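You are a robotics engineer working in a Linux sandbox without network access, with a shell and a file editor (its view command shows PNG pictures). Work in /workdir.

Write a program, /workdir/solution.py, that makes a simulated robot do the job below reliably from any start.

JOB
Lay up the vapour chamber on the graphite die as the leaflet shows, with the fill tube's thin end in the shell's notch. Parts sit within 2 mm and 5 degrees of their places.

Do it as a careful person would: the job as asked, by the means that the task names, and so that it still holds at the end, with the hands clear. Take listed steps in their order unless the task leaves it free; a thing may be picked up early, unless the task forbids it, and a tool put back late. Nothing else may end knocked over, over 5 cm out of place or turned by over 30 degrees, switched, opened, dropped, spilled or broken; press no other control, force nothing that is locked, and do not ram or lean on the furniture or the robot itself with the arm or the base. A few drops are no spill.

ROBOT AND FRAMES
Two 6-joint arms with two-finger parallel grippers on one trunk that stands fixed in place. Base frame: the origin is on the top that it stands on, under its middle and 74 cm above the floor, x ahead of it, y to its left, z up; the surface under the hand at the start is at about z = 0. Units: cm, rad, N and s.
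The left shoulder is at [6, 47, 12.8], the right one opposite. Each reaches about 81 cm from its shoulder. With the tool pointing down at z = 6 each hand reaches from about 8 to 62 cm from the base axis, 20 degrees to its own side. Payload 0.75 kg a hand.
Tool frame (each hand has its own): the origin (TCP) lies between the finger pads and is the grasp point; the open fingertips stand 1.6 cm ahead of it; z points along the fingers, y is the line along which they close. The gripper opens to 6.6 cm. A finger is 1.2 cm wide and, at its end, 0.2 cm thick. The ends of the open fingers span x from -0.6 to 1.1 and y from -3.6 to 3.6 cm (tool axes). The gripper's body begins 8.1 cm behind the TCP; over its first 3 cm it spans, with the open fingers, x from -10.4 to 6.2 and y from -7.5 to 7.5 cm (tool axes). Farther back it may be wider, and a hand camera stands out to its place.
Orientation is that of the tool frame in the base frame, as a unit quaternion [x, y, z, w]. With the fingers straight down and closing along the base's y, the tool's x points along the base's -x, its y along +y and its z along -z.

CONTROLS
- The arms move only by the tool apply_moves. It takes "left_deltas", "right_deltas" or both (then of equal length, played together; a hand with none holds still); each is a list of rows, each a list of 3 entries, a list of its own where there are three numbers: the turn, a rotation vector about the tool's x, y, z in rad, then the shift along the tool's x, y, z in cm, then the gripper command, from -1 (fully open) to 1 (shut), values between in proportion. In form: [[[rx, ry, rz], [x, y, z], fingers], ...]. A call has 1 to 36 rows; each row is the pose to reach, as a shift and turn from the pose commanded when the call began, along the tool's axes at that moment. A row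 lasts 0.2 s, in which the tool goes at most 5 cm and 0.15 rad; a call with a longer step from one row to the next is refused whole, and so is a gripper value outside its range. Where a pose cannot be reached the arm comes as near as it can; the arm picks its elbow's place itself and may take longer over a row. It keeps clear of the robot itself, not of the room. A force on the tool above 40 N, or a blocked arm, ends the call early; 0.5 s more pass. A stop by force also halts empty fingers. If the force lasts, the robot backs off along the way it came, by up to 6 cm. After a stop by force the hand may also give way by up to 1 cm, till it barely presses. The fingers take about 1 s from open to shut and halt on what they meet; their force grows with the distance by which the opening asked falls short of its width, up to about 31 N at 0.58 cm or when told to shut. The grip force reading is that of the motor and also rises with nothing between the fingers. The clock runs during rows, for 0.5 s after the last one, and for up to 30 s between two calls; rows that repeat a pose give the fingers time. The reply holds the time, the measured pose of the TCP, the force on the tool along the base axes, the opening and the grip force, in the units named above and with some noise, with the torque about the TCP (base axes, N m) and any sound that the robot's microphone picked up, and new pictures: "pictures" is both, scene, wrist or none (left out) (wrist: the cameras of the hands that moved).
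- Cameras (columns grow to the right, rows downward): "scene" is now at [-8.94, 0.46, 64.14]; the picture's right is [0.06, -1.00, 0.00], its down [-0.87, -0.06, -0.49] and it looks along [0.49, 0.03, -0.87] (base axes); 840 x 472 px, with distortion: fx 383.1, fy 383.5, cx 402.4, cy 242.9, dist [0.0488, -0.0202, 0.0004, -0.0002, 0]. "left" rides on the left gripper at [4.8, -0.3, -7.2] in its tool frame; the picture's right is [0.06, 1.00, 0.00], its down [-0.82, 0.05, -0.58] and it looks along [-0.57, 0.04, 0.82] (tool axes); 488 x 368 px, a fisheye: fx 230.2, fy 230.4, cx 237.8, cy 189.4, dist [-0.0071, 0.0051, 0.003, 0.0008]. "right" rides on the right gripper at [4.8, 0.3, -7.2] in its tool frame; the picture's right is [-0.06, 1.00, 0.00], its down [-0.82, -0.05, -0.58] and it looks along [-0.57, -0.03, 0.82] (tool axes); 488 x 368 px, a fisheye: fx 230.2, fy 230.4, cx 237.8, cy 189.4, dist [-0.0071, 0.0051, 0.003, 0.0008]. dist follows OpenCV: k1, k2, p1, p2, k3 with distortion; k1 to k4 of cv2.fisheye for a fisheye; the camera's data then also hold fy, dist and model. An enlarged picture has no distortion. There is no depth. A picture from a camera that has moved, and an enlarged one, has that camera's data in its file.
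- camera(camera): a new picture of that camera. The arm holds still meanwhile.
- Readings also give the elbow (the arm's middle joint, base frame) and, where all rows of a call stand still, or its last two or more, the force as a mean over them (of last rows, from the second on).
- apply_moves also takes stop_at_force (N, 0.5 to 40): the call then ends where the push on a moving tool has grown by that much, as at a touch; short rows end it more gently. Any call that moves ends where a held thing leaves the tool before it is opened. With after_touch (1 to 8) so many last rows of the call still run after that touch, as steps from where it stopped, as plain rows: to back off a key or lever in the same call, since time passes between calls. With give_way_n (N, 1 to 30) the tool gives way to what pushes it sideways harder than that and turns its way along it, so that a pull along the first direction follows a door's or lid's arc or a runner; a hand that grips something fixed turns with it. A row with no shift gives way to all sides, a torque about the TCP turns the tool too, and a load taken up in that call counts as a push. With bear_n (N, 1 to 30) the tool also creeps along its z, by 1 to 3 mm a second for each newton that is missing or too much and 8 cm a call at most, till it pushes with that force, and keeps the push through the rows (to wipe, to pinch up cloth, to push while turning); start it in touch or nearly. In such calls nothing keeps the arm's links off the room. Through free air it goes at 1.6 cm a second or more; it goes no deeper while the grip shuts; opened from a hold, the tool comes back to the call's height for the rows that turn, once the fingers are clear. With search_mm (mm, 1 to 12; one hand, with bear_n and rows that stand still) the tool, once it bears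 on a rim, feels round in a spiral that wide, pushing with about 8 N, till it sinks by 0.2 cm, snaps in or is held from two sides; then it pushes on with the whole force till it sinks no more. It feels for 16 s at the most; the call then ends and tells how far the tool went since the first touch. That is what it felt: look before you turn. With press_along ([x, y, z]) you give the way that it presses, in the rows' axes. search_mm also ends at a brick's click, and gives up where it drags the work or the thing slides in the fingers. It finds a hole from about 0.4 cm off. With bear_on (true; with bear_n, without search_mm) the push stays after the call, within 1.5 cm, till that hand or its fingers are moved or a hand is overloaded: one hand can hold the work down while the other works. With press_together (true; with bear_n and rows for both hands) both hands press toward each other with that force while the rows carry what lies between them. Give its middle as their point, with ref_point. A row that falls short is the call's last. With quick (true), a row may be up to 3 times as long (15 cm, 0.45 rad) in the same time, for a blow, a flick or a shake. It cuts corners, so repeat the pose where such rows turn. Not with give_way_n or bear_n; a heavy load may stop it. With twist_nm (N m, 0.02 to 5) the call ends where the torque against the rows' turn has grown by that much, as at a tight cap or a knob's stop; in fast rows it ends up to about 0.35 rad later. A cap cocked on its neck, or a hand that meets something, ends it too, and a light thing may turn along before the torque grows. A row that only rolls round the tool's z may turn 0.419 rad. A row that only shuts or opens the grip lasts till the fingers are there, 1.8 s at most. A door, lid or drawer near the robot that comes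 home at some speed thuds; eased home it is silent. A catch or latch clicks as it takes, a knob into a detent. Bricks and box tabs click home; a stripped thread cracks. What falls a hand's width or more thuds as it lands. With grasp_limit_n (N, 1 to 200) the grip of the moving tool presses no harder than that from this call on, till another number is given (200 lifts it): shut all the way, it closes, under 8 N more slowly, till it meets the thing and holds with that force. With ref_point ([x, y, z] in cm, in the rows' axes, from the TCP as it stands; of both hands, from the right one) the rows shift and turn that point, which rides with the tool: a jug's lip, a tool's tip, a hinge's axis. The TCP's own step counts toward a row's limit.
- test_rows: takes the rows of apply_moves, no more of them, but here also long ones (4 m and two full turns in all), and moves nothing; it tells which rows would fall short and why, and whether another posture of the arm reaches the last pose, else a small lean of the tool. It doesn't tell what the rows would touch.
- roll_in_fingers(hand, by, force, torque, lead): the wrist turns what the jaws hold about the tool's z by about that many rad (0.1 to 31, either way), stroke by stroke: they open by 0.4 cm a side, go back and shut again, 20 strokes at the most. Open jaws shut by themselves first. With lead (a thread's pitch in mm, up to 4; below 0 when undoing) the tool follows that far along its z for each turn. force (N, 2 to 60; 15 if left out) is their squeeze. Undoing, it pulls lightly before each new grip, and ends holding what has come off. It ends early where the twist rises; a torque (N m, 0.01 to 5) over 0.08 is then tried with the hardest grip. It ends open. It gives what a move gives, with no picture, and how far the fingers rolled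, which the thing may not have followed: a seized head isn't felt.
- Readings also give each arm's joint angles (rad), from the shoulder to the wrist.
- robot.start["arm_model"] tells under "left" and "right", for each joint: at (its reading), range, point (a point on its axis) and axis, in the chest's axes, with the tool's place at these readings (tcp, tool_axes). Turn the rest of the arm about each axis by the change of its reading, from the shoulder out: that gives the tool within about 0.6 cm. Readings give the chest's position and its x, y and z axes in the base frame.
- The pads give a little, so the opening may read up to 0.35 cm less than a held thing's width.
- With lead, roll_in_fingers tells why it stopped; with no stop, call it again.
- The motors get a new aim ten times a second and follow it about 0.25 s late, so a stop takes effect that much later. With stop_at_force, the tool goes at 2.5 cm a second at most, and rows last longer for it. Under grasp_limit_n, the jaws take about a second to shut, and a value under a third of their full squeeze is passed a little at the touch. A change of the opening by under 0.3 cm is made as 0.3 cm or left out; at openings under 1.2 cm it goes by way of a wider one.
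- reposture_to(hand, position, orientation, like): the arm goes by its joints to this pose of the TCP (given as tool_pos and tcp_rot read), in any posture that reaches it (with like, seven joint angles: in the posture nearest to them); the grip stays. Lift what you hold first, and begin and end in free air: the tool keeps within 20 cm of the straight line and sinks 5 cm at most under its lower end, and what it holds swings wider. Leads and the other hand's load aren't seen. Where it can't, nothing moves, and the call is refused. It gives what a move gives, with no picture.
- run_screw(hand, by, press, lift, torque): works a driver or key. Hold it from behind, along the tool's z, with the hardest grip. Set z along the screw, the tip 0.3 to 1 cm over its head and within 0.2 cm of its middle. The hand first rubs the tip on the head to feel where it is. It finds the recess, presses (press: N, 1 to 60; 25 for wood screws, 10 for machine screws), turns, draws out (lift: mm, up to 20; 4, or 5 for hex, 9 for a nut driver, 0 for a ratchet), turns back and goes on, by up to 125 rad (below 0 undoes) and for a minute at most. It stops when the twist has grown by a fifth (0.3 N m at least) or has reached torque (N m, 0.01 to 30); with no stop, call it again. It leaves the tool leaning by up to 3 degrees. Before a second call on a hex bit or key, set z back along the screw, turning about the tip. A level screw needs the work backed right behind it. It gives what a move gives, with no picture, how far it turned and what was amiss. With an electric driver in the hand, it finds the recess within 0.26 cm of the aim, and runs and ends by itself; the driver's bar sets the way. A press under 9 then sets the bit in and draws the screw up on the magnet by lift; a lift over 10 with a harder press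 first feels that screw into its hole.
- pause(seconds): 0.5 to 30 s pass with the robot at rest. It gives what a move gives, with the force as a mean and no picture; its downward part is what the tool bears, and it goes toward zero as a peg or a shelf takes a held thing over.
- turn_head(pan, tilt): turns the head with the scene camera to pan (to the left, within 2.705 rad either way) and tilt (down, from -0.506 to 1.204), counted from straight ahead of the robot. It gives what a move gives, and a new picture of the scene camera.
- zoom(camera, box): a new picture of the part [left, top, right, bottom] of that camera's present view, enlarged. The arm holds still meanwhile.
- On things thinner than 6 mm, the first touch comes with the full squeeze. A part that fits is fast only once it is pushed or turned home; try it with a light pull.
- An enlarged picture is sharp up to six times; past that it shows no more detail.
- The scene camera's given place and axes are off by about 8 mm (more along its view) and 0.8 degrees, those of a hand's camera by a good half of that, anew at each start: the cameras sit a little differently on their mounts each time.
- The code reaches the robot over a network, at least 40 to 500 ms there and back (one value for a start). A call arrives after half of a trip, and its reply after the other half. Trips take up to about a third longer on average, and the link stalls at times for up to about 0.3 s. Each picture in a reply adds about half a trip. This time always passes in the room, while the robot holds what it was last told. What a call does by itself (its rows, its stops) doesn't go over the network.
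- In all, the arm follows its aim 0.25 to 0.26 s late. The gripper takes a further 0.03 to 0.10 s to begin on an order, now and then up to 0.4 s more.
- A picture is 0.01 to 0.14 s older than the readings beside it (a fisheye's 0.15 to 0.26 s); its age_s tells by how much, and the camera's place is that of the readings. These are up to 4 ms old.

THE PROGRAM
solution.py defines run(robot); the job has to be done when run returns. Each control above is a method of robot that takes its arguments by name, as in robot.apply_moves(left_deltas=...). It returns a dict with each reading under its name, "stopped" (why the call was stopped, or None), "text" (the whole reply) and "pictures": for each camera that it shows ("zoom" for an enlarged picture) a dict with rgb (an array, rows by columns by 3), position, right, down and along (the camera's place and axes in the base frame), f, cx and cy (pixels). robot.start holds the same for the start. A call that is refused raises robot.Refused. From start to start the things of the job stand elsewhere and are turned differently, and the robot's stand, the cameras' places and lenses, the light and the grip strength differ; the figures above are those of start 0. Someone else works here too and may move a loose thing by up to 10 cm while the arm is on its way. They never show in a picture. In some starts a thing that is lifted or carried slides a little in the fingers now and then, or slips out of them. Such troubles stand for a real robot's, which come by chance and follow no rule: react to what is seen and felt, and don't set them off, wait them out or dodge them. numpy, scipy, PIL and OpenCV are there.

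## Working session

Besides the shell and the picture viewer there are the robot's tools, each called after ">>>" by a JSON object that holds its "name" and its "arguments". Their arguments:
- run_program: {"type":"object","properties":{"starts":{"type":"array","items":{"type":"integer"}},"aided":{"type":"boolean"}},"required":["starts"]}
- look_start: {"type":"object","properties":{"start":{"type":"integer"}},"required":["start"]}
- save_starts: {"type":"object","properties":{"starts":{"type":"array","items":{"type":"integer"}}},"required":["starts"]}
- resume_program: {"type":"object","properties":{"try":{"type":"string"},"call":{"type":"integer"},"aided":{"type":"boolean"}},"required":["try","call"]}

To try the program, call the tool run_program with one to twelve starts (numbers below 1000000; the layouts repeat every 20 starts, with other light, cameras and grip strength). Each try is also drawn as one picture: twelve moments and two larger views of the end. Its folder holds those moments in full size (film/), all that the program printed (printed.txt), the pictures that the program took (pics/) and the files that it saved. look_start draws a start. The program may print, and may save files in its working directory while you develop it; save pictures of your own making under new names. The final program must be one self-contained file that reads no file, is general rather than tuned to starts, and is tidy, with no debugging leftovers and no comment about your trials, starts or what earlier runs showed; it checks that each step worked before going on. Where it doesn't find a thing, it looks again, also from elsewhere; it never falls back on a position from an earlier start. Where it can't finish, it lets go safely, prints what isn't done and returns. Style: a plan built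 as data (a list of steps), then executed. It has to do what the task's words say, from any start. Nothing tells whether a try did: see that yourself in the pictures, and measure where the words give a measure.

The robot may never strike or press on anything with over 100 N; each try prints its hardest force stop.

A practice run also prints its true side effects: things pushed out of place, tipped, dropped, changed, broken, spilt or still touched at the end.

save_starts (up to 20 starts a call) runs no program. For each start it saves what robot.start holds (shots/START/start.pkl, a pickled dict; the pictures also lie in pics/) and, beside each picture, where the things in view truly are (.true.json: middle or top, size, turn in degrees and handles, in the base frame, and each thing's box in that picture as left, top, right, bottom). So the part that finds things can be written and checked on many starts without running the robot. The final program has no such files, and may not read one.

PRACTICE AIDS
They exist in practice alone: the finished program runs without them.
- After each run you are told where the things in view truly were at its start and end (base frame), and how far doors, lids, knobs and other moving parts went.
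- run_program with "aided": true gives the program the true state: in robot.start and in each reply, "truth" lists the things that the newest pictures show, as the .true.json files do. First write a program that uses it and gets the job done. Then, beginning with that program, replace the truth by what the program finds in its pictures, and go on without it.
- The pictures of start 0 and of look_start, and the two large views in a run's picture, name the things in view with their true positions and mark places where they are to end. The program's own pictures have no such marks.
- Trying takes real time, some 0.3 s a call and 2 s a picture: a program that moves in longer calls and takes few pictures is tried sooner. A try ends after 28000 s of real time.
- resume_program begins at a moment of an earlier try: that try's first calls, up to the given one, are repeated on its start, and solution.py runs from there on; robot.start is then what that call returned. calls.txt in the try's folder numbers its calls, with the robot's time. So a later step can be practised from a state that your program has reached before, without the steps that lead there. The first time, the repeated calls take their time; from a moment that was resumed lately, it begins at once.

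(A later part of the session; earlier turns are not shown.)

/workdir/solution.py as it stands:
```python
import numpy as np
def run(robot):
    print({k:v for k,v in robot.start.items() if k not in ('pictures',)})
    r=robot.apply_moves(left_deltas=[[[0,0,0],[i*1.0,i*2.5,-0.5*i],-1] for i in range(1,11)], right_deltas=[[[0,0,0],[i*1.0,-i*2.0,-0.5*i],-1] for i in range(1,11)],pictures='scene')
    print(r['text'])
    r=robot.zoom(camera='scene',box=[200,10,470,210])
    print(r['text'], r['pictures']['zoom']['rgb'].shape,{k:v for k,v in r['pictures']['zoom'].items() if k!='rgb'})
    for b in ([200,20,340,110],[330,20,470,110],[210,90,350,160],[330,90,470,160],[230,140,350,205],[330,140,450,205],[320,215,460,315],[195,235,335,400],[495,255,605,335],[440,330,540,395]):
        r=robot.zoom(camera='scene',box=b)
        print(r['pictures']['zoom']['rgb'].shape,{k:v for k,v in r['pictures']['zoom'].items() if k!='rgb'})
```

View /tmp/m0.png

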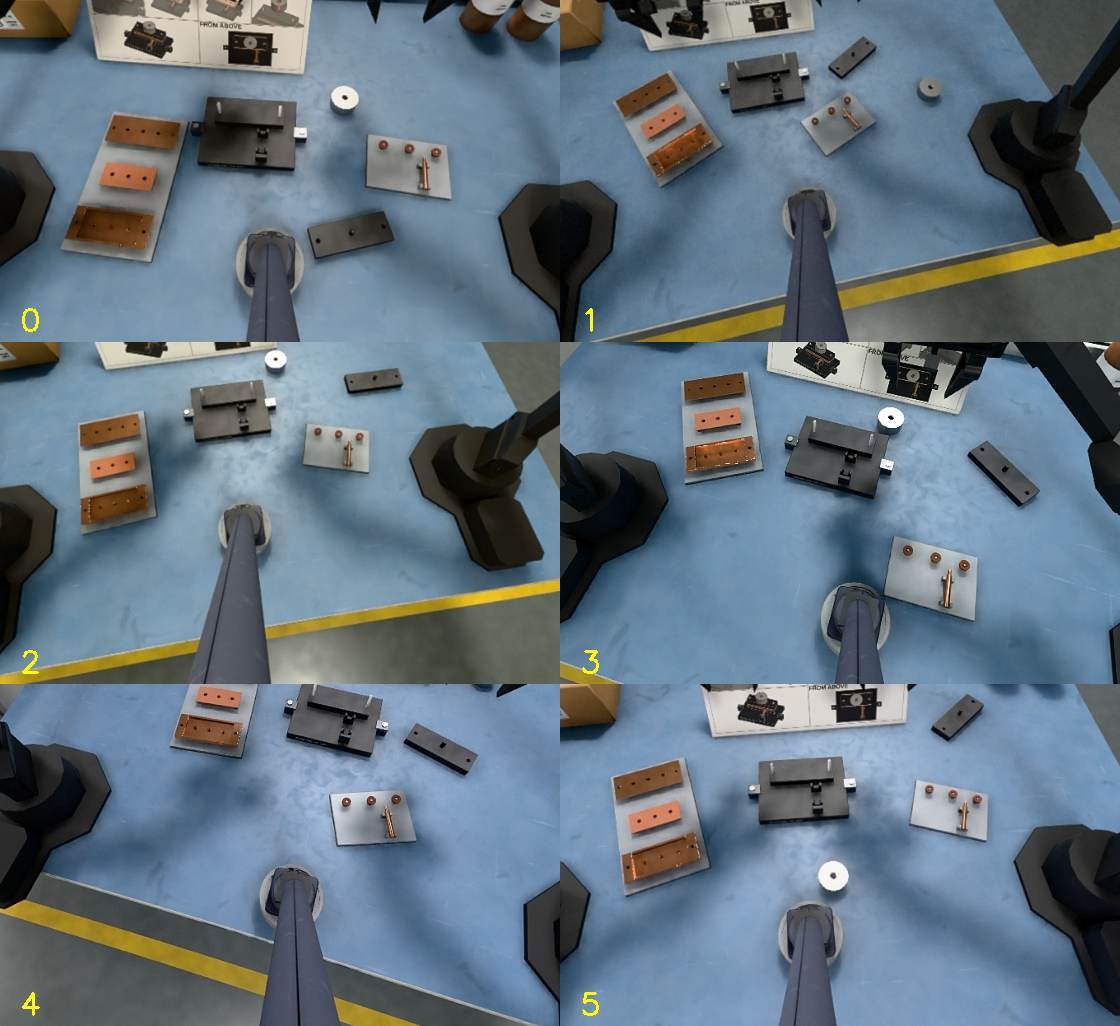

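View /tmp/m1.png

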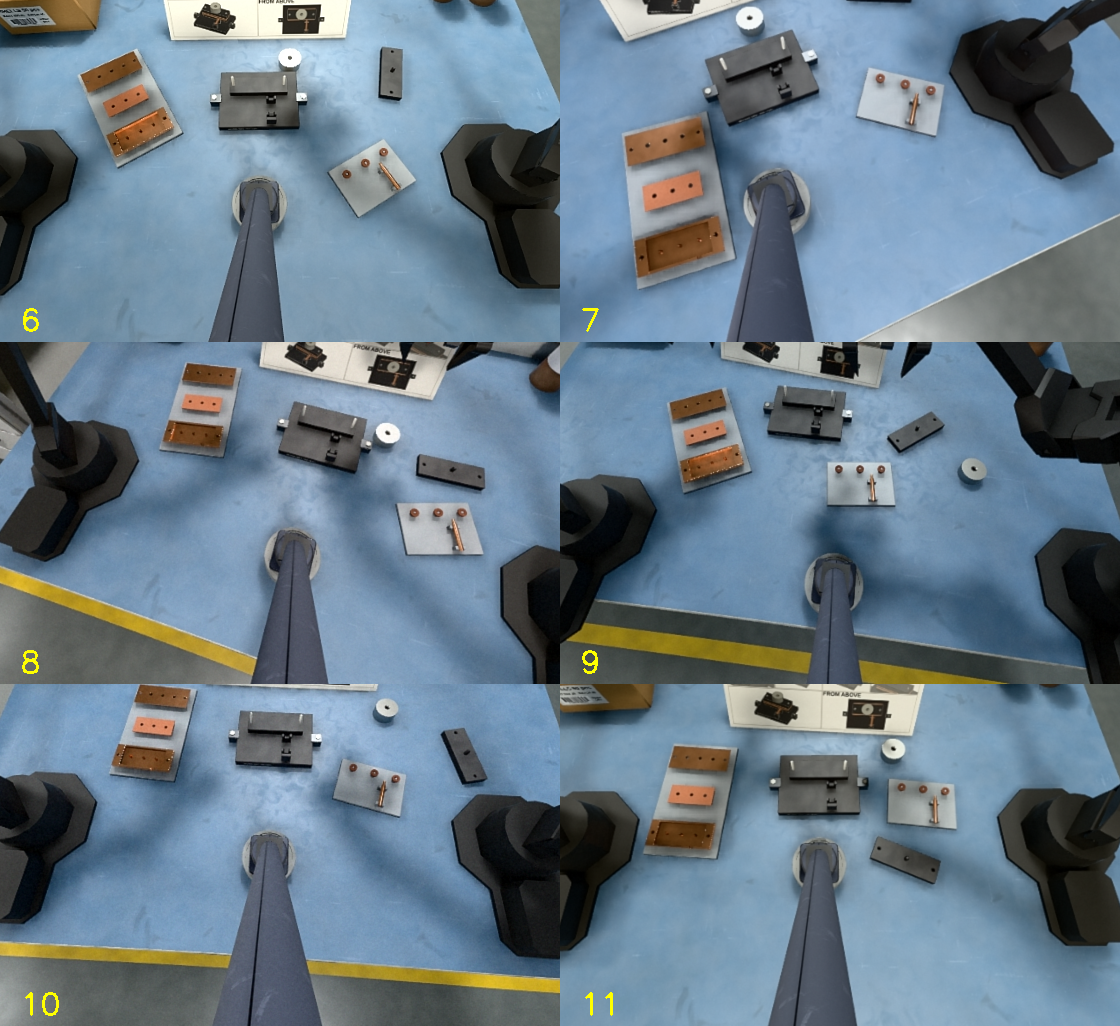

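View /tmp/m2.png

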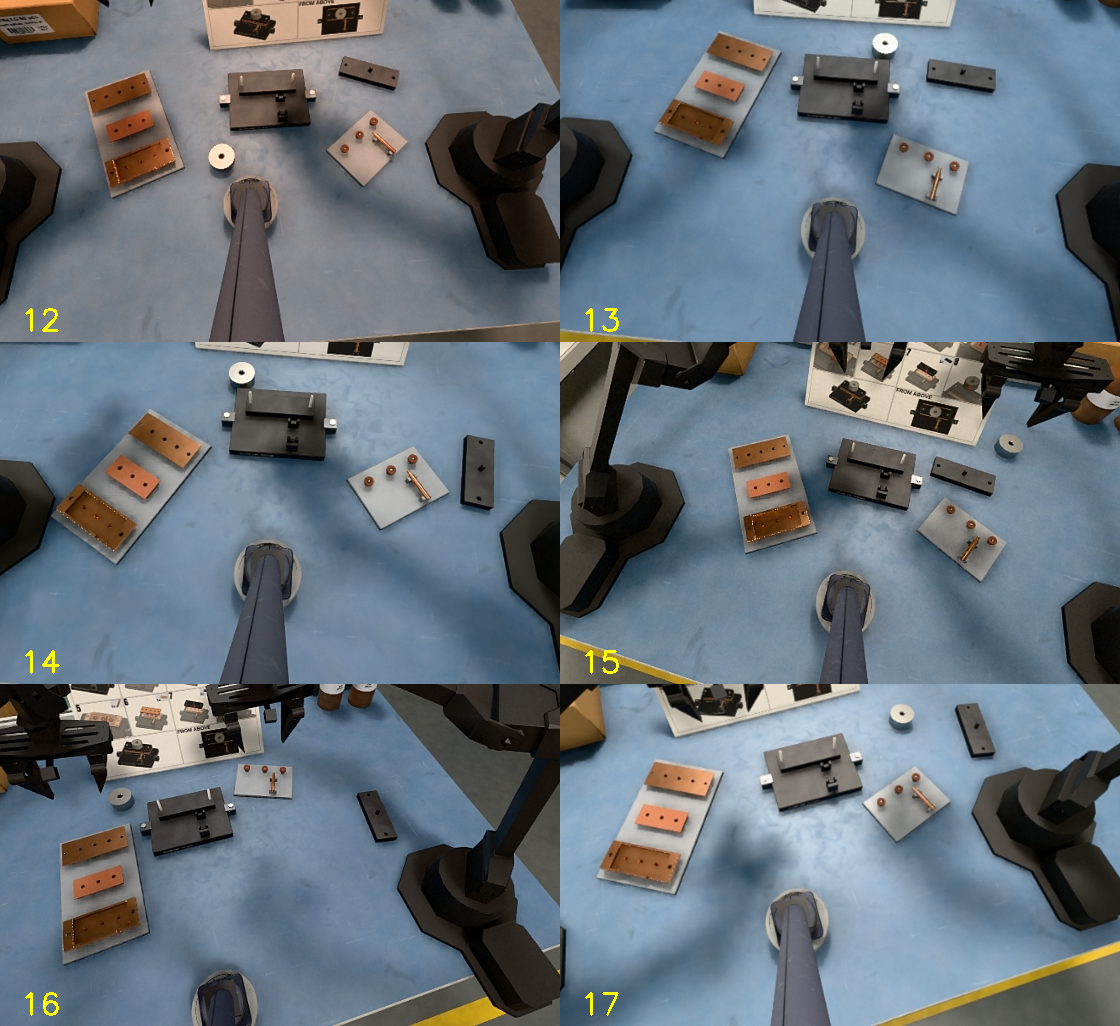

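```bash
mkdir -p /workdir/dev && cd /workdir/dev && cat > explib.py <<'EOF'
import numpy as np, pickle, time
from scipy.spatial.transform import Rotation as Rot
np.set_printoptions(precision=3,suppress=True,linewidth=160)
def T_of(R,p):
    T=np.eye(4);T[:3,:3]=R;T[:3,3]=p;return T
def rv(v): return Rot.from_rotvec(v).as_matrix()
def down(yaw): # tool x points along yaw
    c,s=np.cos(yaw),np.sin(yaw)
    return np.array([[c,s,0],[s,-c,0],[0,0,-1.]])
LOG=[]
class A:
    def __init__(s,robot,side):
        s.r=robot;s.side=side;s.last=robot.start;s.g=-1
        s.cmd=s.meas(); s.cmd[:3,:3]=down(np.pi); s.cmd[2,3]+=0.5
    def meas(s):
        return T_of(Rot.from_quat(s.last[s.side+'_tcp_rot']).as_matrix(),s.last[s.side+'_tool_pos'])
    def q(s): return np.array(s.last[s.side+'_joint angles'])
    def rows(s,Ts,gs=None,tag='',**kw):
        I=np.linalg.inv(s.cmd);rows=[]
        for i,T in enumerate(Ts):
            D=I@T
            rows.append([Rot.from_matrix(D[:3,:3]).as_rotvec().tolist(),D[:3,3].tolist(),s.g if gs is None else gs[i]])
        if gs is not None: s.g=gs[-1]
        s.last=s.r.apply_moves(**{s.side+'_deltas':rows},**kw); s.cmd=Ts[-1].copy()
        LOG.append(dict(tag=tag,side=s.side,cmd=s.cmd.copy(),meas=s.meas(),q=s.q(),r={k:v for k,v in s.last.items() if k!='pictures'}))
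        if s.last['stopped']: print('STOP',s.last['stopped'])
    def go(s,T,step=3.,hold=0,tag='',**kw):
        d=T[:3,3]-s.cmd[:3,3];w=Rot.from_matrix(s.cmd[:3,:3].T@T[:3,:3]).as_rotvec()
        n=int(max(1,np.ceil(np.linalg.norm(d)/step),np.ceil(np.linalg.norm(w)/0.13)))
        Ts=[T_of(s.cmd[:3,:3]@rv(w*i/n),s.cmd[:3,3]+d*i/n) for i in range(1,n+1)]+[T]*hold
        for i in range(0,len(Ts),36): s.rows(Ts[i:i+36],tag=tag,**kw)
    def err(s):
        M=s.meas();return M[:3,3]-s.cmd[:3,3],np.degrees(Rot.from_matrix(M[:3,:3]@s.cmd[:3,:3].T).as_rotvec())
def save(): pickle.dump(LOG,open('log.pkl','wb'))
EOF
cat > e1.py <<'EOF'
def run(robot):
    L=A(robot,'left');R=A(robot,'right')
    R.go(T_of(down(np.pi),[22,-36,28]))
    T=T_of(down(np.pi/2),[27,5.5,12])
    L.go(T_of(down(np.pi/2),[27,5.5,22]))
    L.go(T,pictures='both');print(L.last['text']);print(L.err())
    for b in ([0,0,488,368],[140,20,340,170],[200,60,281,121]):
        r=robot.zoom(camera='left',box=b);print(r['text'],r['pictures']['zoom']['rgb'].shape,{k:v for k,v in r['pictures']['zoom'].items() if k!='rgb'})
    for ax in range(3):
        for d in [0.1]*8+[-0.1]*14+[0.1]*6:
            T=T.copy();T[ax,3]+=d
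            L.go(T,tag='step')
            print(ax,np.round(T[:3,3],2),L.meas()[:3,3],L.err()[1],L.q(),L.last['left_wrist_force'])
    r=robot.pause(seconds=3);L.last=r;print(L.meas()[:3,3])
    for k in range(3):
        L.go(T_of(down(np.pi/2),[27,25,12]));print(L.err())
        L.go(T);print(L.err())
    save()
EOF
cat explib.py e1.py > ../solution.py
```

```text
(no output)
```

>>> {"name": "run_program", "arguments": {"starts": [0]}}

```text
start 0: the program ran to its end; ended at 92 s after 97 calls; force stops 0; side effects: none; picture: runs/003_start0/film.png
truly, at the start (base frame, cm): milled shell middle [4.0, 25.1, 2.3], turned -94.0 degrees; holed wick middle [12.4, 24.5, 1.9], turned -94.0 degrees; sintered ring middle [21.2, -19.0, 2.0], turned -95.0 degrees; sintered ring middle [20.8, -23.5, 2.0], turned -95.0 degrees; sintered ring middle [20.3, -27.9, 2.0], turned -95.0 degrees; fill tube middle [16.3, -25.3, 2.2], turned -95.0 degrees; closing sheet middle [20.9, 23.9, 1.9], turned -94.0 degrees; pressure block middle [5.6, -12.6, 1.5], turned 106.0 degrees; ring weight middle [30.2, -12.5, 1.3], turned -46.0 degrees; lay-up leaflet middle [46.6, 16.0, 13.3], turned -91.0 degrees; pegged board middle [18.2, -23.2, 1.1], turned -95.0 degrees; ribbed board middle [12.4, 24.5, 0.9], turned -94.0 degrees; mesh roll middle [53.0, -42.0, 8.0], turned -80.0 degrees; mesh roll middle [51.5, -51.5, 8.0], turned -105.0 degrees
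truly, at the end (base frame, cm): milled shell middle [4.0, 25.1, 2.3], turned -94.0 degrees; holed wick middle [12.4, 24.5, 1.9], turned -94.0 degrees; sintered ring middle [21.2, -19.0, 2.0], turned -95.0 degrees; sintered ring middle [20.8, -23.5, 2.0], turned -95.0 degrees; sintered ring middle [20.3, -27.9, 2.0], turned -95.0 degrees; fill tube middle [16.3, -25.3, 2.2], turned -95.0 degrees; closing sheet middle [20.9, 23.9, 1.9], turned -94.0 degrees; pressure block middle [5.6, -12.6, 1.5], turned 106.0 degrees; ring weight middle [30.2, -12.5, 1.3], turned -46.0 degrees; lay-up leaflet middle [46.6, 16.0, 13.3], turned -91.0 degrees; ribbed board middle [12.4, 24.5, 0.9], turned -94.0 degrees; pegged board middle [18.2, -23.2, 1.1], turned -95.0 degrees; mesh roll middle [53.0, -42.0, 8.0], turned -80.0 degrees; mesh roll middle [51.5, -51.5, 8.0], turned -105.0 degrees
.5, 0.8]
2 [27.   5.5 12.3] [26.73  5.67 11.55] [ 1.54   0.891 -0.162] [ 1.105  0.415  0.     1.368  0.002  1.389 -0.471] [2.6, -7.3, -0.1]
2 [27.   5.5 12.2] [26.76  5.63 11.52] [ 1.459  0.81  -0.162] [ 1.105  0.414  0.     1.37   0.002  1.384 -0.471] [5.2, -10.0, 1.4]
2 [27.   5.5 12.1] [26.76  5.63 11.51] [ 1.459  0.81  -0.162] [ 1.105  0.414  0.     1.372  0.002  1.384 -0.471] [2.6, -8.1, 1.5]
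2 [27.   5.5 12. ] [26.79  5.58 11.51] [ 1.216  0.729 -0.162] [ 1.105  0.414  0.     1.372  0.002  1.381 -0.471] [3.9, -9.2, 2.7]
2 [27.   5.5 11.9] [26.8   5.61 11.34] [ 1.216  0.729 -0.162] [ 1.105  0.414  0.     1.377  0.002  1.375 -0.471] [4.2, -9.8, 1.7]
2 [27.   5.5 11.8] [26.82  5.58 11.32] [ 1.135  0.648 -0.162] [ 1.105  0.414  0.     1.377  0.002  1.372 -0.471] [3.8, -7.7, 2.3]
2 [27.   5.5 11.7] [26.79  5.64 11.19] [ 1.135  0.648 -0.162] [ 1.105  0.414  0.     1.382  0.002  1.368 -0.471] [3.8, -9.2, 2.4]
2 [27.   5.5 11.6] [26.78  5.65 11.18] [ 1.053  0.729 -0.162] [ 1.105  0.414  0.     1.384  0.002  1.368 -0.471] [1.8, -5.3, 1.3]
2 [27.   5.5 11.5] [26.8   5.61 11.14] [ 0.972  0.648 -0.162] [ 1.105  0.414  0.     1.386  0.002  1.365 -0.471] [2.9, -7.3, 2.0]
2 [27.   5.5 11.4] [26.81  5.58 11.09] [ 0.891  0.567 -0.162] [ 1.105  0.414  0.     1.388  0.002  1.361 -0.471] [4.3, -6.7, 3.0]
2 [27.   5.5 11.5] [26.76  5.62 11.05] [ 0.972  0.648 -0.162] [ 1.105  0.414  0.     1.389  0.002  1.361 -0.471] [4.1, -8.6, 1.7]
2 [27.   5.5 11.6] [26.78  5.7  11.02] [ 1.135  0.648 -0.162] [ 1.105  0.414  0.     1.389  0.002  1.363 -0.471] [1.8, -3.7, 0.6]
2 [27.   5.5 11.7] [26.71  5.76 11.06] [ 1.378  0.729 -0.162] [ 1.105  0.414  0.     1.389  0.002  1.367 -0.471] [-1.1, 2.6, -2.2]
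2 [27.   5.5 11.8] [26.7   5.79 11.07] [ 1.378  0.729 -0.162] [ 1.105  0.414  0.     1.389  0.002  1.368 -0.471] [1.0, -0.7, -2.3]
2 [27.   5.5 11.9] [26.67  5.85 11.06] [ 1.54   0.891 -0.162] [ 1.105  0.414  0.     1.389  0.002  1.374 -0.471] [-1.8, 3.0, -3.3]
2 [27.   5.5 12. ] [26.66  5.87 11.08] [ 1.702  0.891 -0.162] [ 1.105  0.414  0.     1.388  0.002  1.375 -0.471] [-0.4, -1.0, -2.0]
[26.69  5.85 11.14]
(array([ 0.01,  0.02, -0.11]), array([ 0.81 ,  0.81 , -0.162]))
(array([-0.21,  0.66, -0.42]), array([ 1.216,  0.729, -0.324]))
(array([-0.09,  0.06, -0.05]), array([ 0.81 ,  0.81 , -0.162]))
(array([-0.22,  0.64, -0.38]), array([ 1.216,  0.729, -0.324]))
(array([-0.12,  0.01, -0.07]), array([ 0.81 ,  0.81 , -0.162]))
(array([-0.19,  0.68, -0.43]), array([ 1.216,  0.729, -0.324]))
```

```bash
cd /workdir/runs/003_start0; ls . pics; head -n 75 printed.txt | cut -c1-330 | sed -n '1,75p' | awk 'NR<26 || NR>20' | cut -c1-300 | sed -n '18,75p'
```

```text
.:
calls.txt
film
film.png
log.pkl
pics
printed.txt
solution.py

pics:
000_left.json
000_left.png
000_right.json
000_right.png
000_scene.json
000_scene.png
004_left.json
004_left.png
004_scene.json
004_scene.png
005_zoom.json
005_zoom.png
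006_zoom.json
006_zoom.png
007_zoom.json
007_zoom.png
left joints allow a turn about the tool's z of: [2.443, -3.491]
chest position: [0.0, -0.01, 12.8]
chest axes: [[1.0, 0.0, 0.0], [0.0, 1.0, 0.0], [0.0, 0.0, 1.0]]
head pan, tilt: [0.065, 1.063]
(array([-0.14,  0.16, -0.03]), array([0.567, 0.405, 0.   ]))
0.49 times; it has an f, cx and cy of its own (488, 488, 3) {'position': array([26.68, 10.29, 19.17]), 'right': array([ 0.998,  0.059, -0.008]), 'down': array([ 0.053, -0.822,  0.567]), 'along': array([ 0.027, -0.566, -0.824]), 'f': 113.8, 'cx': 243.8, 'cy': 243.8, 'age_s': 0.173}
1.81 times; it has an f, cx and cy of its own (488, 488, 3) {'position': array([26.68, 10.29, 19.17]), 'right': array([ 0.998,  0.059, -0.008]), 'down': array([ 0.053, -0.822,  0.567]), 'along': array([ 0.027, -0.566, -0.824]), 'f': 417.4, 'cx': 237.5, 'cy': 468.9, 'age_s': 0.177}
5.30 times; it has an f, cx and cy of its own (488, 488, 3) {'position': array([26.68, 10.29, 19.16]), 'right': array([ 0.998,  0.059, -0.008]), 'down': array([ 0.053, -0.822,  0.567]), 'along': array([ 0.027, -0.566, -0.824]), 'f': 1219.6, 'cx': 226.9, 'cy': 820.2, 'age_s': 0.171}
0 [27.1  5.5 12. ] [26.86  5.66 11.93] [ 0.567  0.405 -0.162] [ 1.103  0.401  0.     1.377  0.002  1.377 -0.471] [-0.3, -0.8, 2.5]
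0 [27.2  5.5 12. ] [26.86  5.67 11.92] [ 0.567  0.405 -0.162] [ 1.103  0.401  0.     1.377  0.002  1.377 -0.473] [-0.6, -0.1, 2.7]
0 [27.3  5.5 12. ] [26.9   5.69 11.91] [ 0.567  0.405 -0.324] [ 1.101  0.401  0.     1.377  0.002  1.377 -0.475] [-1.5, 2.3, 1.1]
0 [27.4  5.5 12. ] [27.01  5.75 11.76] [ 0.648  0.486 -0.324] [ 1.1    0.405  0.     1.377  0.002  1.375 -0.478] [-5.1, 7.1, -0.3]
0 [27.5  5.5 12. ] [27.13  5.8  11.78] [ 0.648  0.486 -0.324] [ 1.096  0.405  0.     1.377  0.002  1.375 -0.48 ] [-4.0, 7.1, -0.6]
0 [27.6  5.5 12. ] [27.13  5.79 11.78] [ 0.648  0.486 -0.324] [ 1.096  0.405  0.     1.377  0.002  1.375 -0.48 ] [-3.8, 7.2, -0.2]
0 [27.7  5.5 12. ] [27.23  5.85 11.63] [ 0.891  0.567 -0.324] [ 1.094  0.408  0.     1.377  0.002  1.377 -0.483] [-5.8, 9.9, -2.9]
0 [27.8  5.5 12. ] [27.28  5.87 11.6 ] [ 1.053  0.729 -0.324] [ 1.093  0.412  0.     1.372  0.002  1.381 -0.485] [-6.2, 11.5, -2.9]
0 [27.7  5.5 12. ] [27.31  5.84 11.58] [ 1.053  0.729 -0.324] [ 1.093  0.412  0.     1.372  0.002  1.382 -0.485] [-3.1, 4.6, 0.4]
0 [27.6  5.5 12. ] [27.32  5.83 11.59] [ 1.053  0.729 -0.324] [ 1.093  0.412  0.     1.372  0.002  1.382 -0.485] [-2.1, 3.6, 1.6]
0 [27.5  5.5 12. ] [27.32  5.82 11.59] [ 1.053  0.729 -0.324] [ 1.093  0.412  0.     1.372  0.002  1.381 -0.485] [-0.3, 1.1, 0.5]
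0 [27.4  5.5 12. ] [27.33  5.81 11.58] [ 1.053  0.729 -0.324] [ 1.093  0.412  0.     1.372  0.002  1.381 -0.485] [1.2, -1.0, 0.5]
0 [27.3  5.5 12. ] [27.32  5.81 11.58] [ 1.053  0.729 -0.324] [ 1.093  0.412  0.     1.372  0.002  1.381 -0.485] [1.7, -0.9, 0.7]
0 [27.2  5.5 12. ] [27.28  5.8  11.52] [ 0.972  0.648 -0.162] [ 1.093  0.412  0.     1.374  0.002  1.377 -0.482] [4.6, -8.1, 2.3]
0 [27.1  5.5 12. ] [27.22  5.77 11.52] [ 0.972  0.648 -0.162] [ 1.094  0.412  0.     1.374  0.002  1.377 -0.48 ] [4.1, -5.9, 0.9]
0 [27.   5.5 12. ] [27.06  5.72 11.48] [ 1.053  0.729 -0.162] [ 1.098  0.412  0.     1.375  0.002  1.377 -0.476] [5.1, -8.4, 1.8]
0 [26.9  5.5 12. ] [27.05  5.72 11.48] [ 1.053  0.729 -0.162] [ 1.098  0.412  0.     1.375  0.002  1.377 -0.476] [5.7, -8.3, 1.9]
0 [26.8  5.5 12. ] [26.88  5.76 11.27] [ 1.216  0.729 -0.162] [ 1.101  0.412  0.     1.382  0.002  1.374 -0.475] [6.0, -10.4, 0.9]
0 [26.7  5.5 12. ] [26.77  5.74 11.29] [ 1.297  0.81  -0.162] [ 1.103  0.412  0.     1.382  0.002  1.374 -0.471] [4.6, -7.0, -0.5]
0 [26.6  5.5 12. ] [26.7   5.69 11.29] [ 1.297  0.81  -0.162] [ 1.105  0.412  0.     1.382  0.002  1.374 -0.471] [4.9, -7.9, -0.2]
0 [26.5  5.5 12. ] [26.55  5.69 11.17] [ 1.378  0.729 -0.162] [ 1.108  0.412  0.     1.386  0.002  1.374 -0.468] [4.2, -8.5, -1.1]
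0 [26.4  5.5 12. ] [26.48  5.65 11.18] [ 1.378  0.729 -0.162] [ 1.11   0.412  0.     1.386  0.002  1.372 -0.466] [6.6, -12.1, 1.1]
0 [26.5  5.5 12. ] [26.46  5.66 11.17] [ 1.378  0.729 -0.162] [ 1.11   0.412  0.     1.388  0.002  1.372 -0.466] [5.8, -12.9, 0.9]
0 [26.6  5.5 12. ] [26.45  5.7  11.18] [ 1.54   0.891 -0.162] [ 1.11   0.412  0.     1.388  0.002  1.374 -0.466] [1.7, -3.8, -2.6]
0 [26.7  5.5 12. ] [26.43  5.72 11.2 ] [ 1.54   0.891 -0.162] [ 1.11   0.41   0.     1.388  0.002  1.374 -0.466] [1.3, -4.1, -2.0]
0 [26.8  5.5 12. ] [26.43  5.74 11.21] [ 1.54   0.891 -0.162] [ 1.11   0.41   0.     1.388  0.002  1.375 -0.466] [-0.5, -1.4, -3.2]
0 [26.9  5.5 12. ] [26.47  5.76 11.22] [ 1.54   0.891 -0.324] [ 1.11   0.41   0.     1.388  0.002  1.375 -0.468] [0.0, -1.7, -1.0]
0 [27.   5.5 12. ] [26.48  5.76 11.23] [ 1.54   0.891 -0.324] [ 1.108  0.41   0.     1.388  0.002  1.375 -0.468] [-1.9, 3.8, -3.4]
1 [27.   5.6 12. ] [26.52  5.78 11.23] [ 1.54   0.891 -0.324] [ 1.108  0.41   0.     1.388  0.002  1.375 -0.469] [-0.5, -0.2, -2.3]
1 [27.   5.7 12. ] [26.6   5.81 11.25] [ 1.54   0.891 -0.324] [ 1.107  0.41   0.     1.388  0.002  1.375 -0.471] [1.8, -5.1, -0.6]
1 [27.   5.8 12. ] [26.63  5.81 11.22] [ 1.459  0.81  -0.324] [ 1.105  0.41   0.     1.388  0.002  1.372 -0.471] [5.9, -12.5, 0.9]
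1 [27.   5.9 12. ] [26.65  5.94 11.08] [ 1.54   0.891 -0.324] [ 1.105  0.41   0.     1.393  0.002  1.37  -0.473] [6.4, -13.9, 0.6]
1 [27.  6. 12.] [26.65  6.07 11.02] [ 1.54   0.891 -0.324] [ 1.103  0.407  0.     1.4    0.002  1.368 -0.475] [6.0, -13.4, 0.9]
1 [27.   6.1 12. ] [26.68  6.09 11.05] [ 1.54   0.891 -0.324] [ 1.101  0.407  0.     1.4    0.002  1.368 -0.475] [6.1, -13.1, 0.1]
1 [27.   6.2 12. ] [26.65  6.24 11.1 ] [ 1.54   0.891 -0.324] [ 1.101  0.401  0.     1.407  0.002  1.367 -0.475] [5.8, -12.7, 1.1]
1 [27.   6.3 12. ] [26.66  6.34 11.06] [ 1.54   0.891 -0.324] [ 1.1    0.398  0.     1.412  0.002  1.363 -0.476] [5.7, -13.3, 0.1]
1 [27.   6.2 12. ] [26.66  6.35 11.06] [ 1.54   0.891 -0.324] [ 1.1    0.398  0.     1.412  0.002  1.363 -0.478] [2.6, -7.7, -1.5]
1 [27.   6.1 12. ] [26.66  6.37 11.07] [ 1.621  0.972 -0.324] [ 1.1    0.398  0.     1.412  0.002  1.365 -0.478] [1.3, -4.8, -2.1]
1 [27.  6. 12.] [26.67  6.41 11.08] [ 1.702  1.053 -0.324] [ 1.1    0.398  0.     1.412  0.002  1.367 -0.478] [-0.8, 2.1, -3.6]
1 [27.   5.9 12. ] [26.67  6.42 11.1 ] [ 1.702  1.053 -0.324] [ 1.1    0.398  0.     1.412  0.002  1.368 -0.478] [-3.4, 4.8, -3.4]
1 [27.   5.8 12. ] [26.71  6.31 11.25] [ 1.54   0.891 -0.324] [ 1.1    0.398  0.     1.407  0.002  1.368 -0.478] [-4.7, 9.0, -3.2]
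1 [27.   5.7 12. ] [26.78  6.22 11.46] [ 1.459  0.81  -0.324] [ 1.1    0.398  0.     1.4    0.002  1.372 -0.478] [-4.8, 9.8, -2.1]
1 [27.   5.6 12. ] [26.8   6.12 11.56] [ 1.216  0.729 -0.324] [ 1.1    0.398  0.     1.396  0.002  1.374 -0.478] [-4.9, 11.8, -2.8]
1 [27.   5.5 12. ] [26.84  6.04 11.67] [ 1.135  0.648 -0.324] [ 1.1    0.4    0.     1.389  0.002  1.377 -0.478] [-4.7, 12.4, -2.9]
1 [27.   5.4 12. ] [26.87  5.97 11.69] [ 1.135  0.648 -0.162] [ 1.1    0.401  0.     1.386  0.002  1.379 -0.476] [-5.3, 12.3, -2.7]
1 [27.   5.3 12. ] [26.87  5.9  11.61] [ 1.216  0.729 -0.162] [ 1.1    0.405  0.     1.384  0.002  1.379 -0.475] [-6.0, 11.2, -2.4]
1 [27.   5.2 12. ] [26.89  5.8  11.63] [ 1.135  0.648 -0.162] [ 1.101  0.407  0.     1.379  0.002  1.381 -0.475] [-4.4, 12.2, -2.4]
1 [27.   5.1 12. ] [26.91  5.71 11.67] [ 1.135  0.648 -0.162] [ 1.101  0.41   0.     1.374  0.002  1.382 -0.475] [-4.4, 12.0, -4.0]
1 [27.  5. 12.] [26.92  5.65 11.66] [ 1.216  0.729 -0.162] [ 1.101  0.412  0.     1.368  0.002  1.384 -0.473] [-4.6, 12.4, -3.4]
1 [27.   4.9 12. ] [26.81  5.45 11.64] [ 1.216  0.729 -0.162] [ 1.107  0.417  0.     1.361  0.002  1.388 -0.469] [-6.3, 12.0, -2.2]
```

```bash
cd /workdir/runs/003_start0/pics; python3 -c "
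import cv2,numpy as np
a=[cv2.imread(f) for f in ['004_left.png','006_zoom.png','007_zoom.png']]
a[0]=np.vstack([a[0],np.zeros((120,488,3),np.uint8)])
s=cv2.imread('004_scene.png')[100:,180:668]
s=np.vstack([s,np.zeros((488-s.shape[0],488,3),np.uint8)])
cv2.imwrite('/tmp/v.png',np.vstack([np.hstack(a[:2]),np.hstack([a[2],s])]))"; cat 004_left.json
```

```text
{"position": [26.67, 10.3, 19.2], "right": [0.9982, 0.0593, -0.008], "down": [0.0535, -0.8225, 0.5663], "along": [0.027, -0.5657, -0.8242], "f": 230.2, "cx": 237.8, "cy": 189.4, "fy": 230.4, "dist": [-0.0071, 0.0051, 0.003, 0.0008], "model": "fisheye", "age_s": 0.172}
```

View /tmp/v.png

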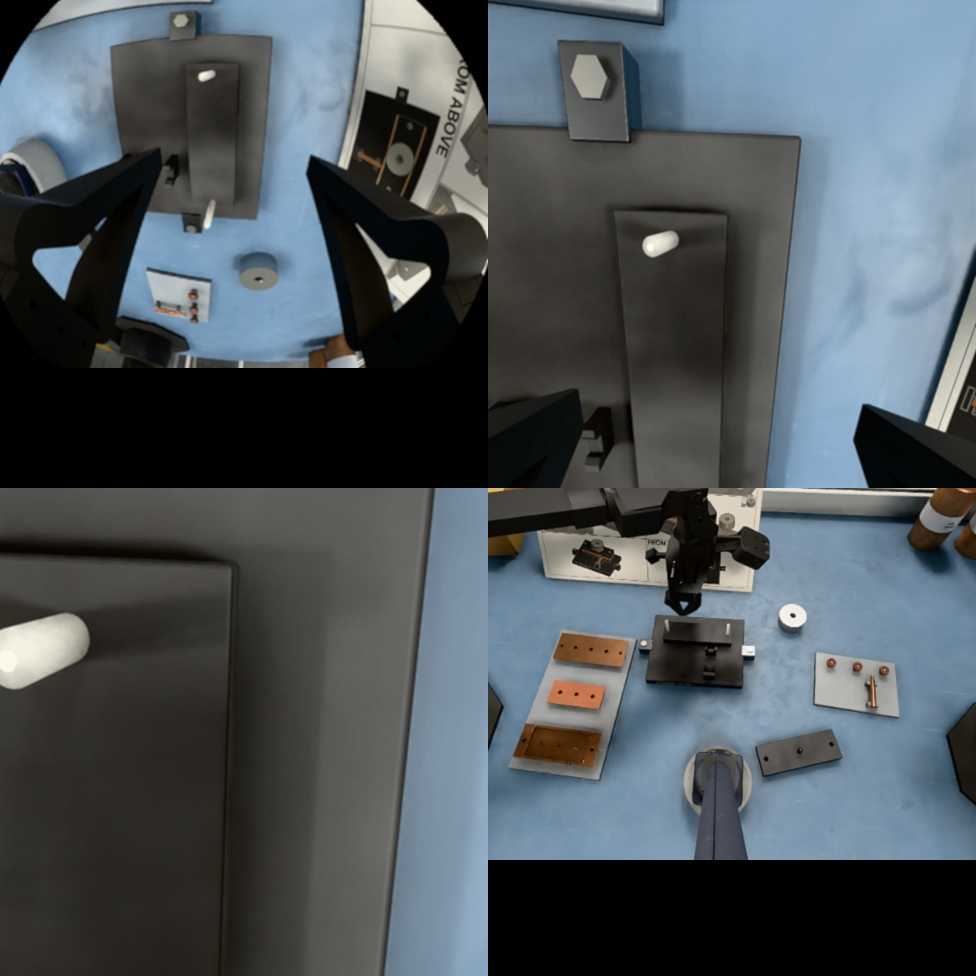

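```bash
cd /workdir/dev && cat >> explib.py <<'EOF'
def proj(c,P):
    P=np.atleast_2d(P)-np.asarray(c['position']);X=P@np.array([c['right'],c['down'],c['along']]).T
    if c.get('model')=='fisheye':
        r=np.hypot(X[:,0],X[:,1])+1e-9;t=np.arctan2(r,X[:,2]);k=c['dist'];s=t*(1+k[0]*t**2+k[1]*t**4+k[2]*t**6+k[3]*t**8)/r
        x,y=X[:,0]*s,X[:,1]*s
    else:
        x,y=X[:,0]/X[:,2],X[:,1]/X[:,2]
        if 'dist' in c:
            k=c['dist'];r2=x*x+y*y;s=1+k[0]*r2+k[1]*r2*r2;x,y=x*s,y*s
    return np.c_[c['f']*x+c['cx'],c.get('fy',c['f'])*y+c['cy']]
PICS=[]
def keep(tag,c,r=None): PICS.append((tag,c,None if r is None else {k:v for k,v in r.items() if k!='pictures'}))
def zoom_at(robot,name,c,P,half,tag):
    u=proj(c,P)[0];H,W=c['rgb'].shape[:2]
    hx,hy=(half,half) if name!='scene' else (half,half*H/W)
    u[0]=np.clip(u[0],hx,W-hx);u[1]=np.clip(u[1],hy,H-hy)
    r=robot.zoom(camera=name,box=[float(u[0]-hx),float(u[1]-hy),float(u[0]+hx),float(u[1]+hy)])
    keep(tag,r['pictures']['zoom'],r);return r['pictures']['zoom']
def save(): pickle.dump((LOG,PICS),open('log.pkl','wb'))
EOF
cat > e2.py <<'EOF'
def run(robot):
    L=A(robot,'left');R=A(robot,'right')
    R.go(T_of(down(np.pi),[22,-36,28]));L.go(T_of(down(np.pi),[24,36,28]),pictures='scene')
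    sc=L.last['pictures']['scene'];keep('scene',sc,L.last)
    for t,P in dict(die=[26,4.5,2],shell=[4,25.1,2.3],wick=[12.4,24.5,2],sheet=[20.9,23.9,2],peg=[18.2,-23.2,2],block=[5.6,-12.6,1.5],weight=[30.2,-12.5,1.3]).items():
        zoom_at(robot,'scene',sc,P,70,'s_'+t)
    def visit(a,p,yaw,tag,pts,tilt=0):
        M=down(yaw)@rv([0,tilt,0])
        a.go(T_of(a.cmd[:3,:3],[*a.cmd[:2,3],max(14,a.cmd[2,3])]))
        a.go(T_of(M,[p[0],p[1],14]))
        a.go(T_of(M,p),hold=3,pictures='wrist');c=a.last['pictures'][a.side];keep(tag,c,a.last)
        zoom_at(robot,a.side,c,pts[0],125,tag+'_w')
        for i,P in enumerate(pts): zoom_at(robot,a.side,c,P,55,tag+'_%d'%i)
    y=np.radians(86)
    visit(L,[4,24,6],y,'shell',[[4,25.1,2.5],[4.4,30.4,2.8],[4.2,27.9,2.8]])
    visit(L,[12.4,23.5,6],y,'wick',[[12.4,24.5,2],[12.6,27.3,2]])
    visit(L,[20.9,23,6],y,'sheet',[[20.9,23.9,2],[21.3,29.2,2]])
    visit(L,[0,25,6],np.pi,'shellside',[[4,25.1,2.5],[1.4,22.8,2.6]],tilt=-0.3)
    visit(L,[25,8,9],np.pi/2,'die',[[26,6,3],[29,10,5]])
    visit(L,[25,13,8],np.pi/2,'dieside',[[26,4,3],[29,10,5],[23,2,3]],tilt=-0.5)
    visit(L,[20,4,8],np.pi,'diefront',[[26,4,3],[25,2,3]],tilt=-0.2)
    L.go(T_of(L.cmd[:3,:3],[20,4,20]));L.go(T_of(down(np.pi),[24,36,28]))
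    visit(R,[18.5,-23.5,6],np.pi,'ring',[[19,-23.5,2],[20.8,-23.5,2],[16.3,-25.3,2.2]])
    visit(R,[18,-30,6],-np.pi/2,'ringside',[[19,-24,2],[20.3,-27.9,2],[18,-25.3,2.2]],tilt=-0.5)
    visit(R,[30.2,-12.5,7],np.pi,'weight',[[30.2,-12.5,2]])
    visit(R,[5.6,-15,7],np.radians(-74),'block',[[5.6,-12.6,2],[7,-17.7,1.6]],tilt=-0.2)
    R.go(T_of(R.cmd[:3,:3],[10,-20,20]))
    save()
EOF
cat explib.py e2.py > ../solution.py
cat > show.py <<'EOF'
import pickle,sys,cv2,numpy as np
def montage(ims,cols,path='/tmp/v.png',scale=1.0):
    h=max(i.shape[0] for i in ims);w=max(i.shape[1] for i in ims)
    rows=(len(ims)+cols-1)//cols;o=np.zeros((rows*h,cols*w,3),np.uint8)
    for k,i in enumerate(ims): o[k//cols*h:k//cols*h+i.shape[0],k%cols*w:k%cols*w+i.shape[1]]=i
    if scale!=1:o=cv2.resize(o,None,fx=scale,fy=scale,interpolation=cv2.INTER_AREA)
    cv2.imwrite(path,o[...,::-1])
if __name__=='__main__':
    LOG,P=pickle.load(open(sys.argv[1]+'/log.pkl','rb'));D={t:c for t,c,r in P}
    ims=[]
    for t in sys.argv[3:]:
        i=D[t]['rgb'].copy();cv2.putText(i,t,(5,15),0,0.5,(255,255,0),1);ims.append(i)
    montage(ims,int(sys.argv[2]))
EOF
```

```text
(no output)
```

>>> {"name": "run_program", "arguments": {"starts": [0]}}

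```text
start 0: the program ran to its end; ended at 79 s after 81 calls; force stops 0; side effects: none; picture: runs/004_start0/film.png
truly, at the start (base frame, cm): milled shell middle [4.0, 25.1, 2.3], turned -94.0 degrees; holed wick middle [12.4, 24.5, 1.9], turned -94.0 degrees; sintered ring middle [21.2, -19.0, 2.0], turned -95.0 degrees; sintered ring middle [20.8, -23.5, 2.0], turned -95.0 degrees; sintered ring middle [20.3, -27.9, 2.0], turned -95.0 degrees; fill tube middle [16.3, -25.3, 2.2], turned -95.0 degrees; closing sheet middle [20.9, 23.9, 1.9], turned -94.0 degrees; pressure block middle [5.6, -12.6, 1.5], turned 106.0 degrees; ring weight middle [30.2, -12.5, 1.3], turned -46.0 degrees; lay-up leaflet middle [46.6, 16.0, 13.3], turned -91.0 degrees; pegged board middle [18.2, -23.2, 1.1], turned -95.0 degrees; ribbed board middle [12.4, 24.5, 0.9], turned -94.0 degrees; mesh roll middle [53.0, -42.0, 8.0], turned -80.0 degrees; mesh roll middle [51.5, -51.5, 8.0], turned -105.0 degrees
truly, at the end (base frame, cm): milled shell middle [4.0, 25.1, 2.3], turned -94.0 degrees; holed wick middle [12.4, 24.5, 1.9], turned -94.0 degrees; sintered ring middle [21.2, -19.0, 2.0], turned -95.0 degrees; sintered ring middle [20.8, -23.5, 2.0], turned -95.0 degrees; sintered ring middle [20.3, -27.9, 2.0], turned -95.0 degrees; fill tube middle [16.3, -25.3, 2.2], turned -95.0 degrees; closing sheet middle [20.9, 23.9, 1.9], turned -94.0 degrees; pressure block middle [5.6, -12.6, 1.5], turned 106.0 degrees; ring weight middle [30.2, -12.5, 1.3], turned -46.0 degrees; pegged board middle [18.2, -23.2, 1.1], turned -95.0 degrees; ribbed board middle [12.4, 24.5, 0.9], turned -94.0 degrees; lay-up leaflet middle [46.6, 16.0, 13.3], turned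 -91.0 degrees; shell carton middle [49.5, 55.0, 5.5], turned -86.0 degrees
```

```bash
cd /workdir/dev; python3 show.py ../runs/004_start0 3 shell_w shell_1 shellside_0 shellside_1 wick_w sheet_w; cp /tmp/v.png /tmp/v1.png;  python3 show.py ../runs/004_start0 3 dieside_w dieside_1 diefront_1 ring_1 ringside_0 weight_0 ; cp /tmp/v.png /tmp/v2.png
```

```text
(no output)
```

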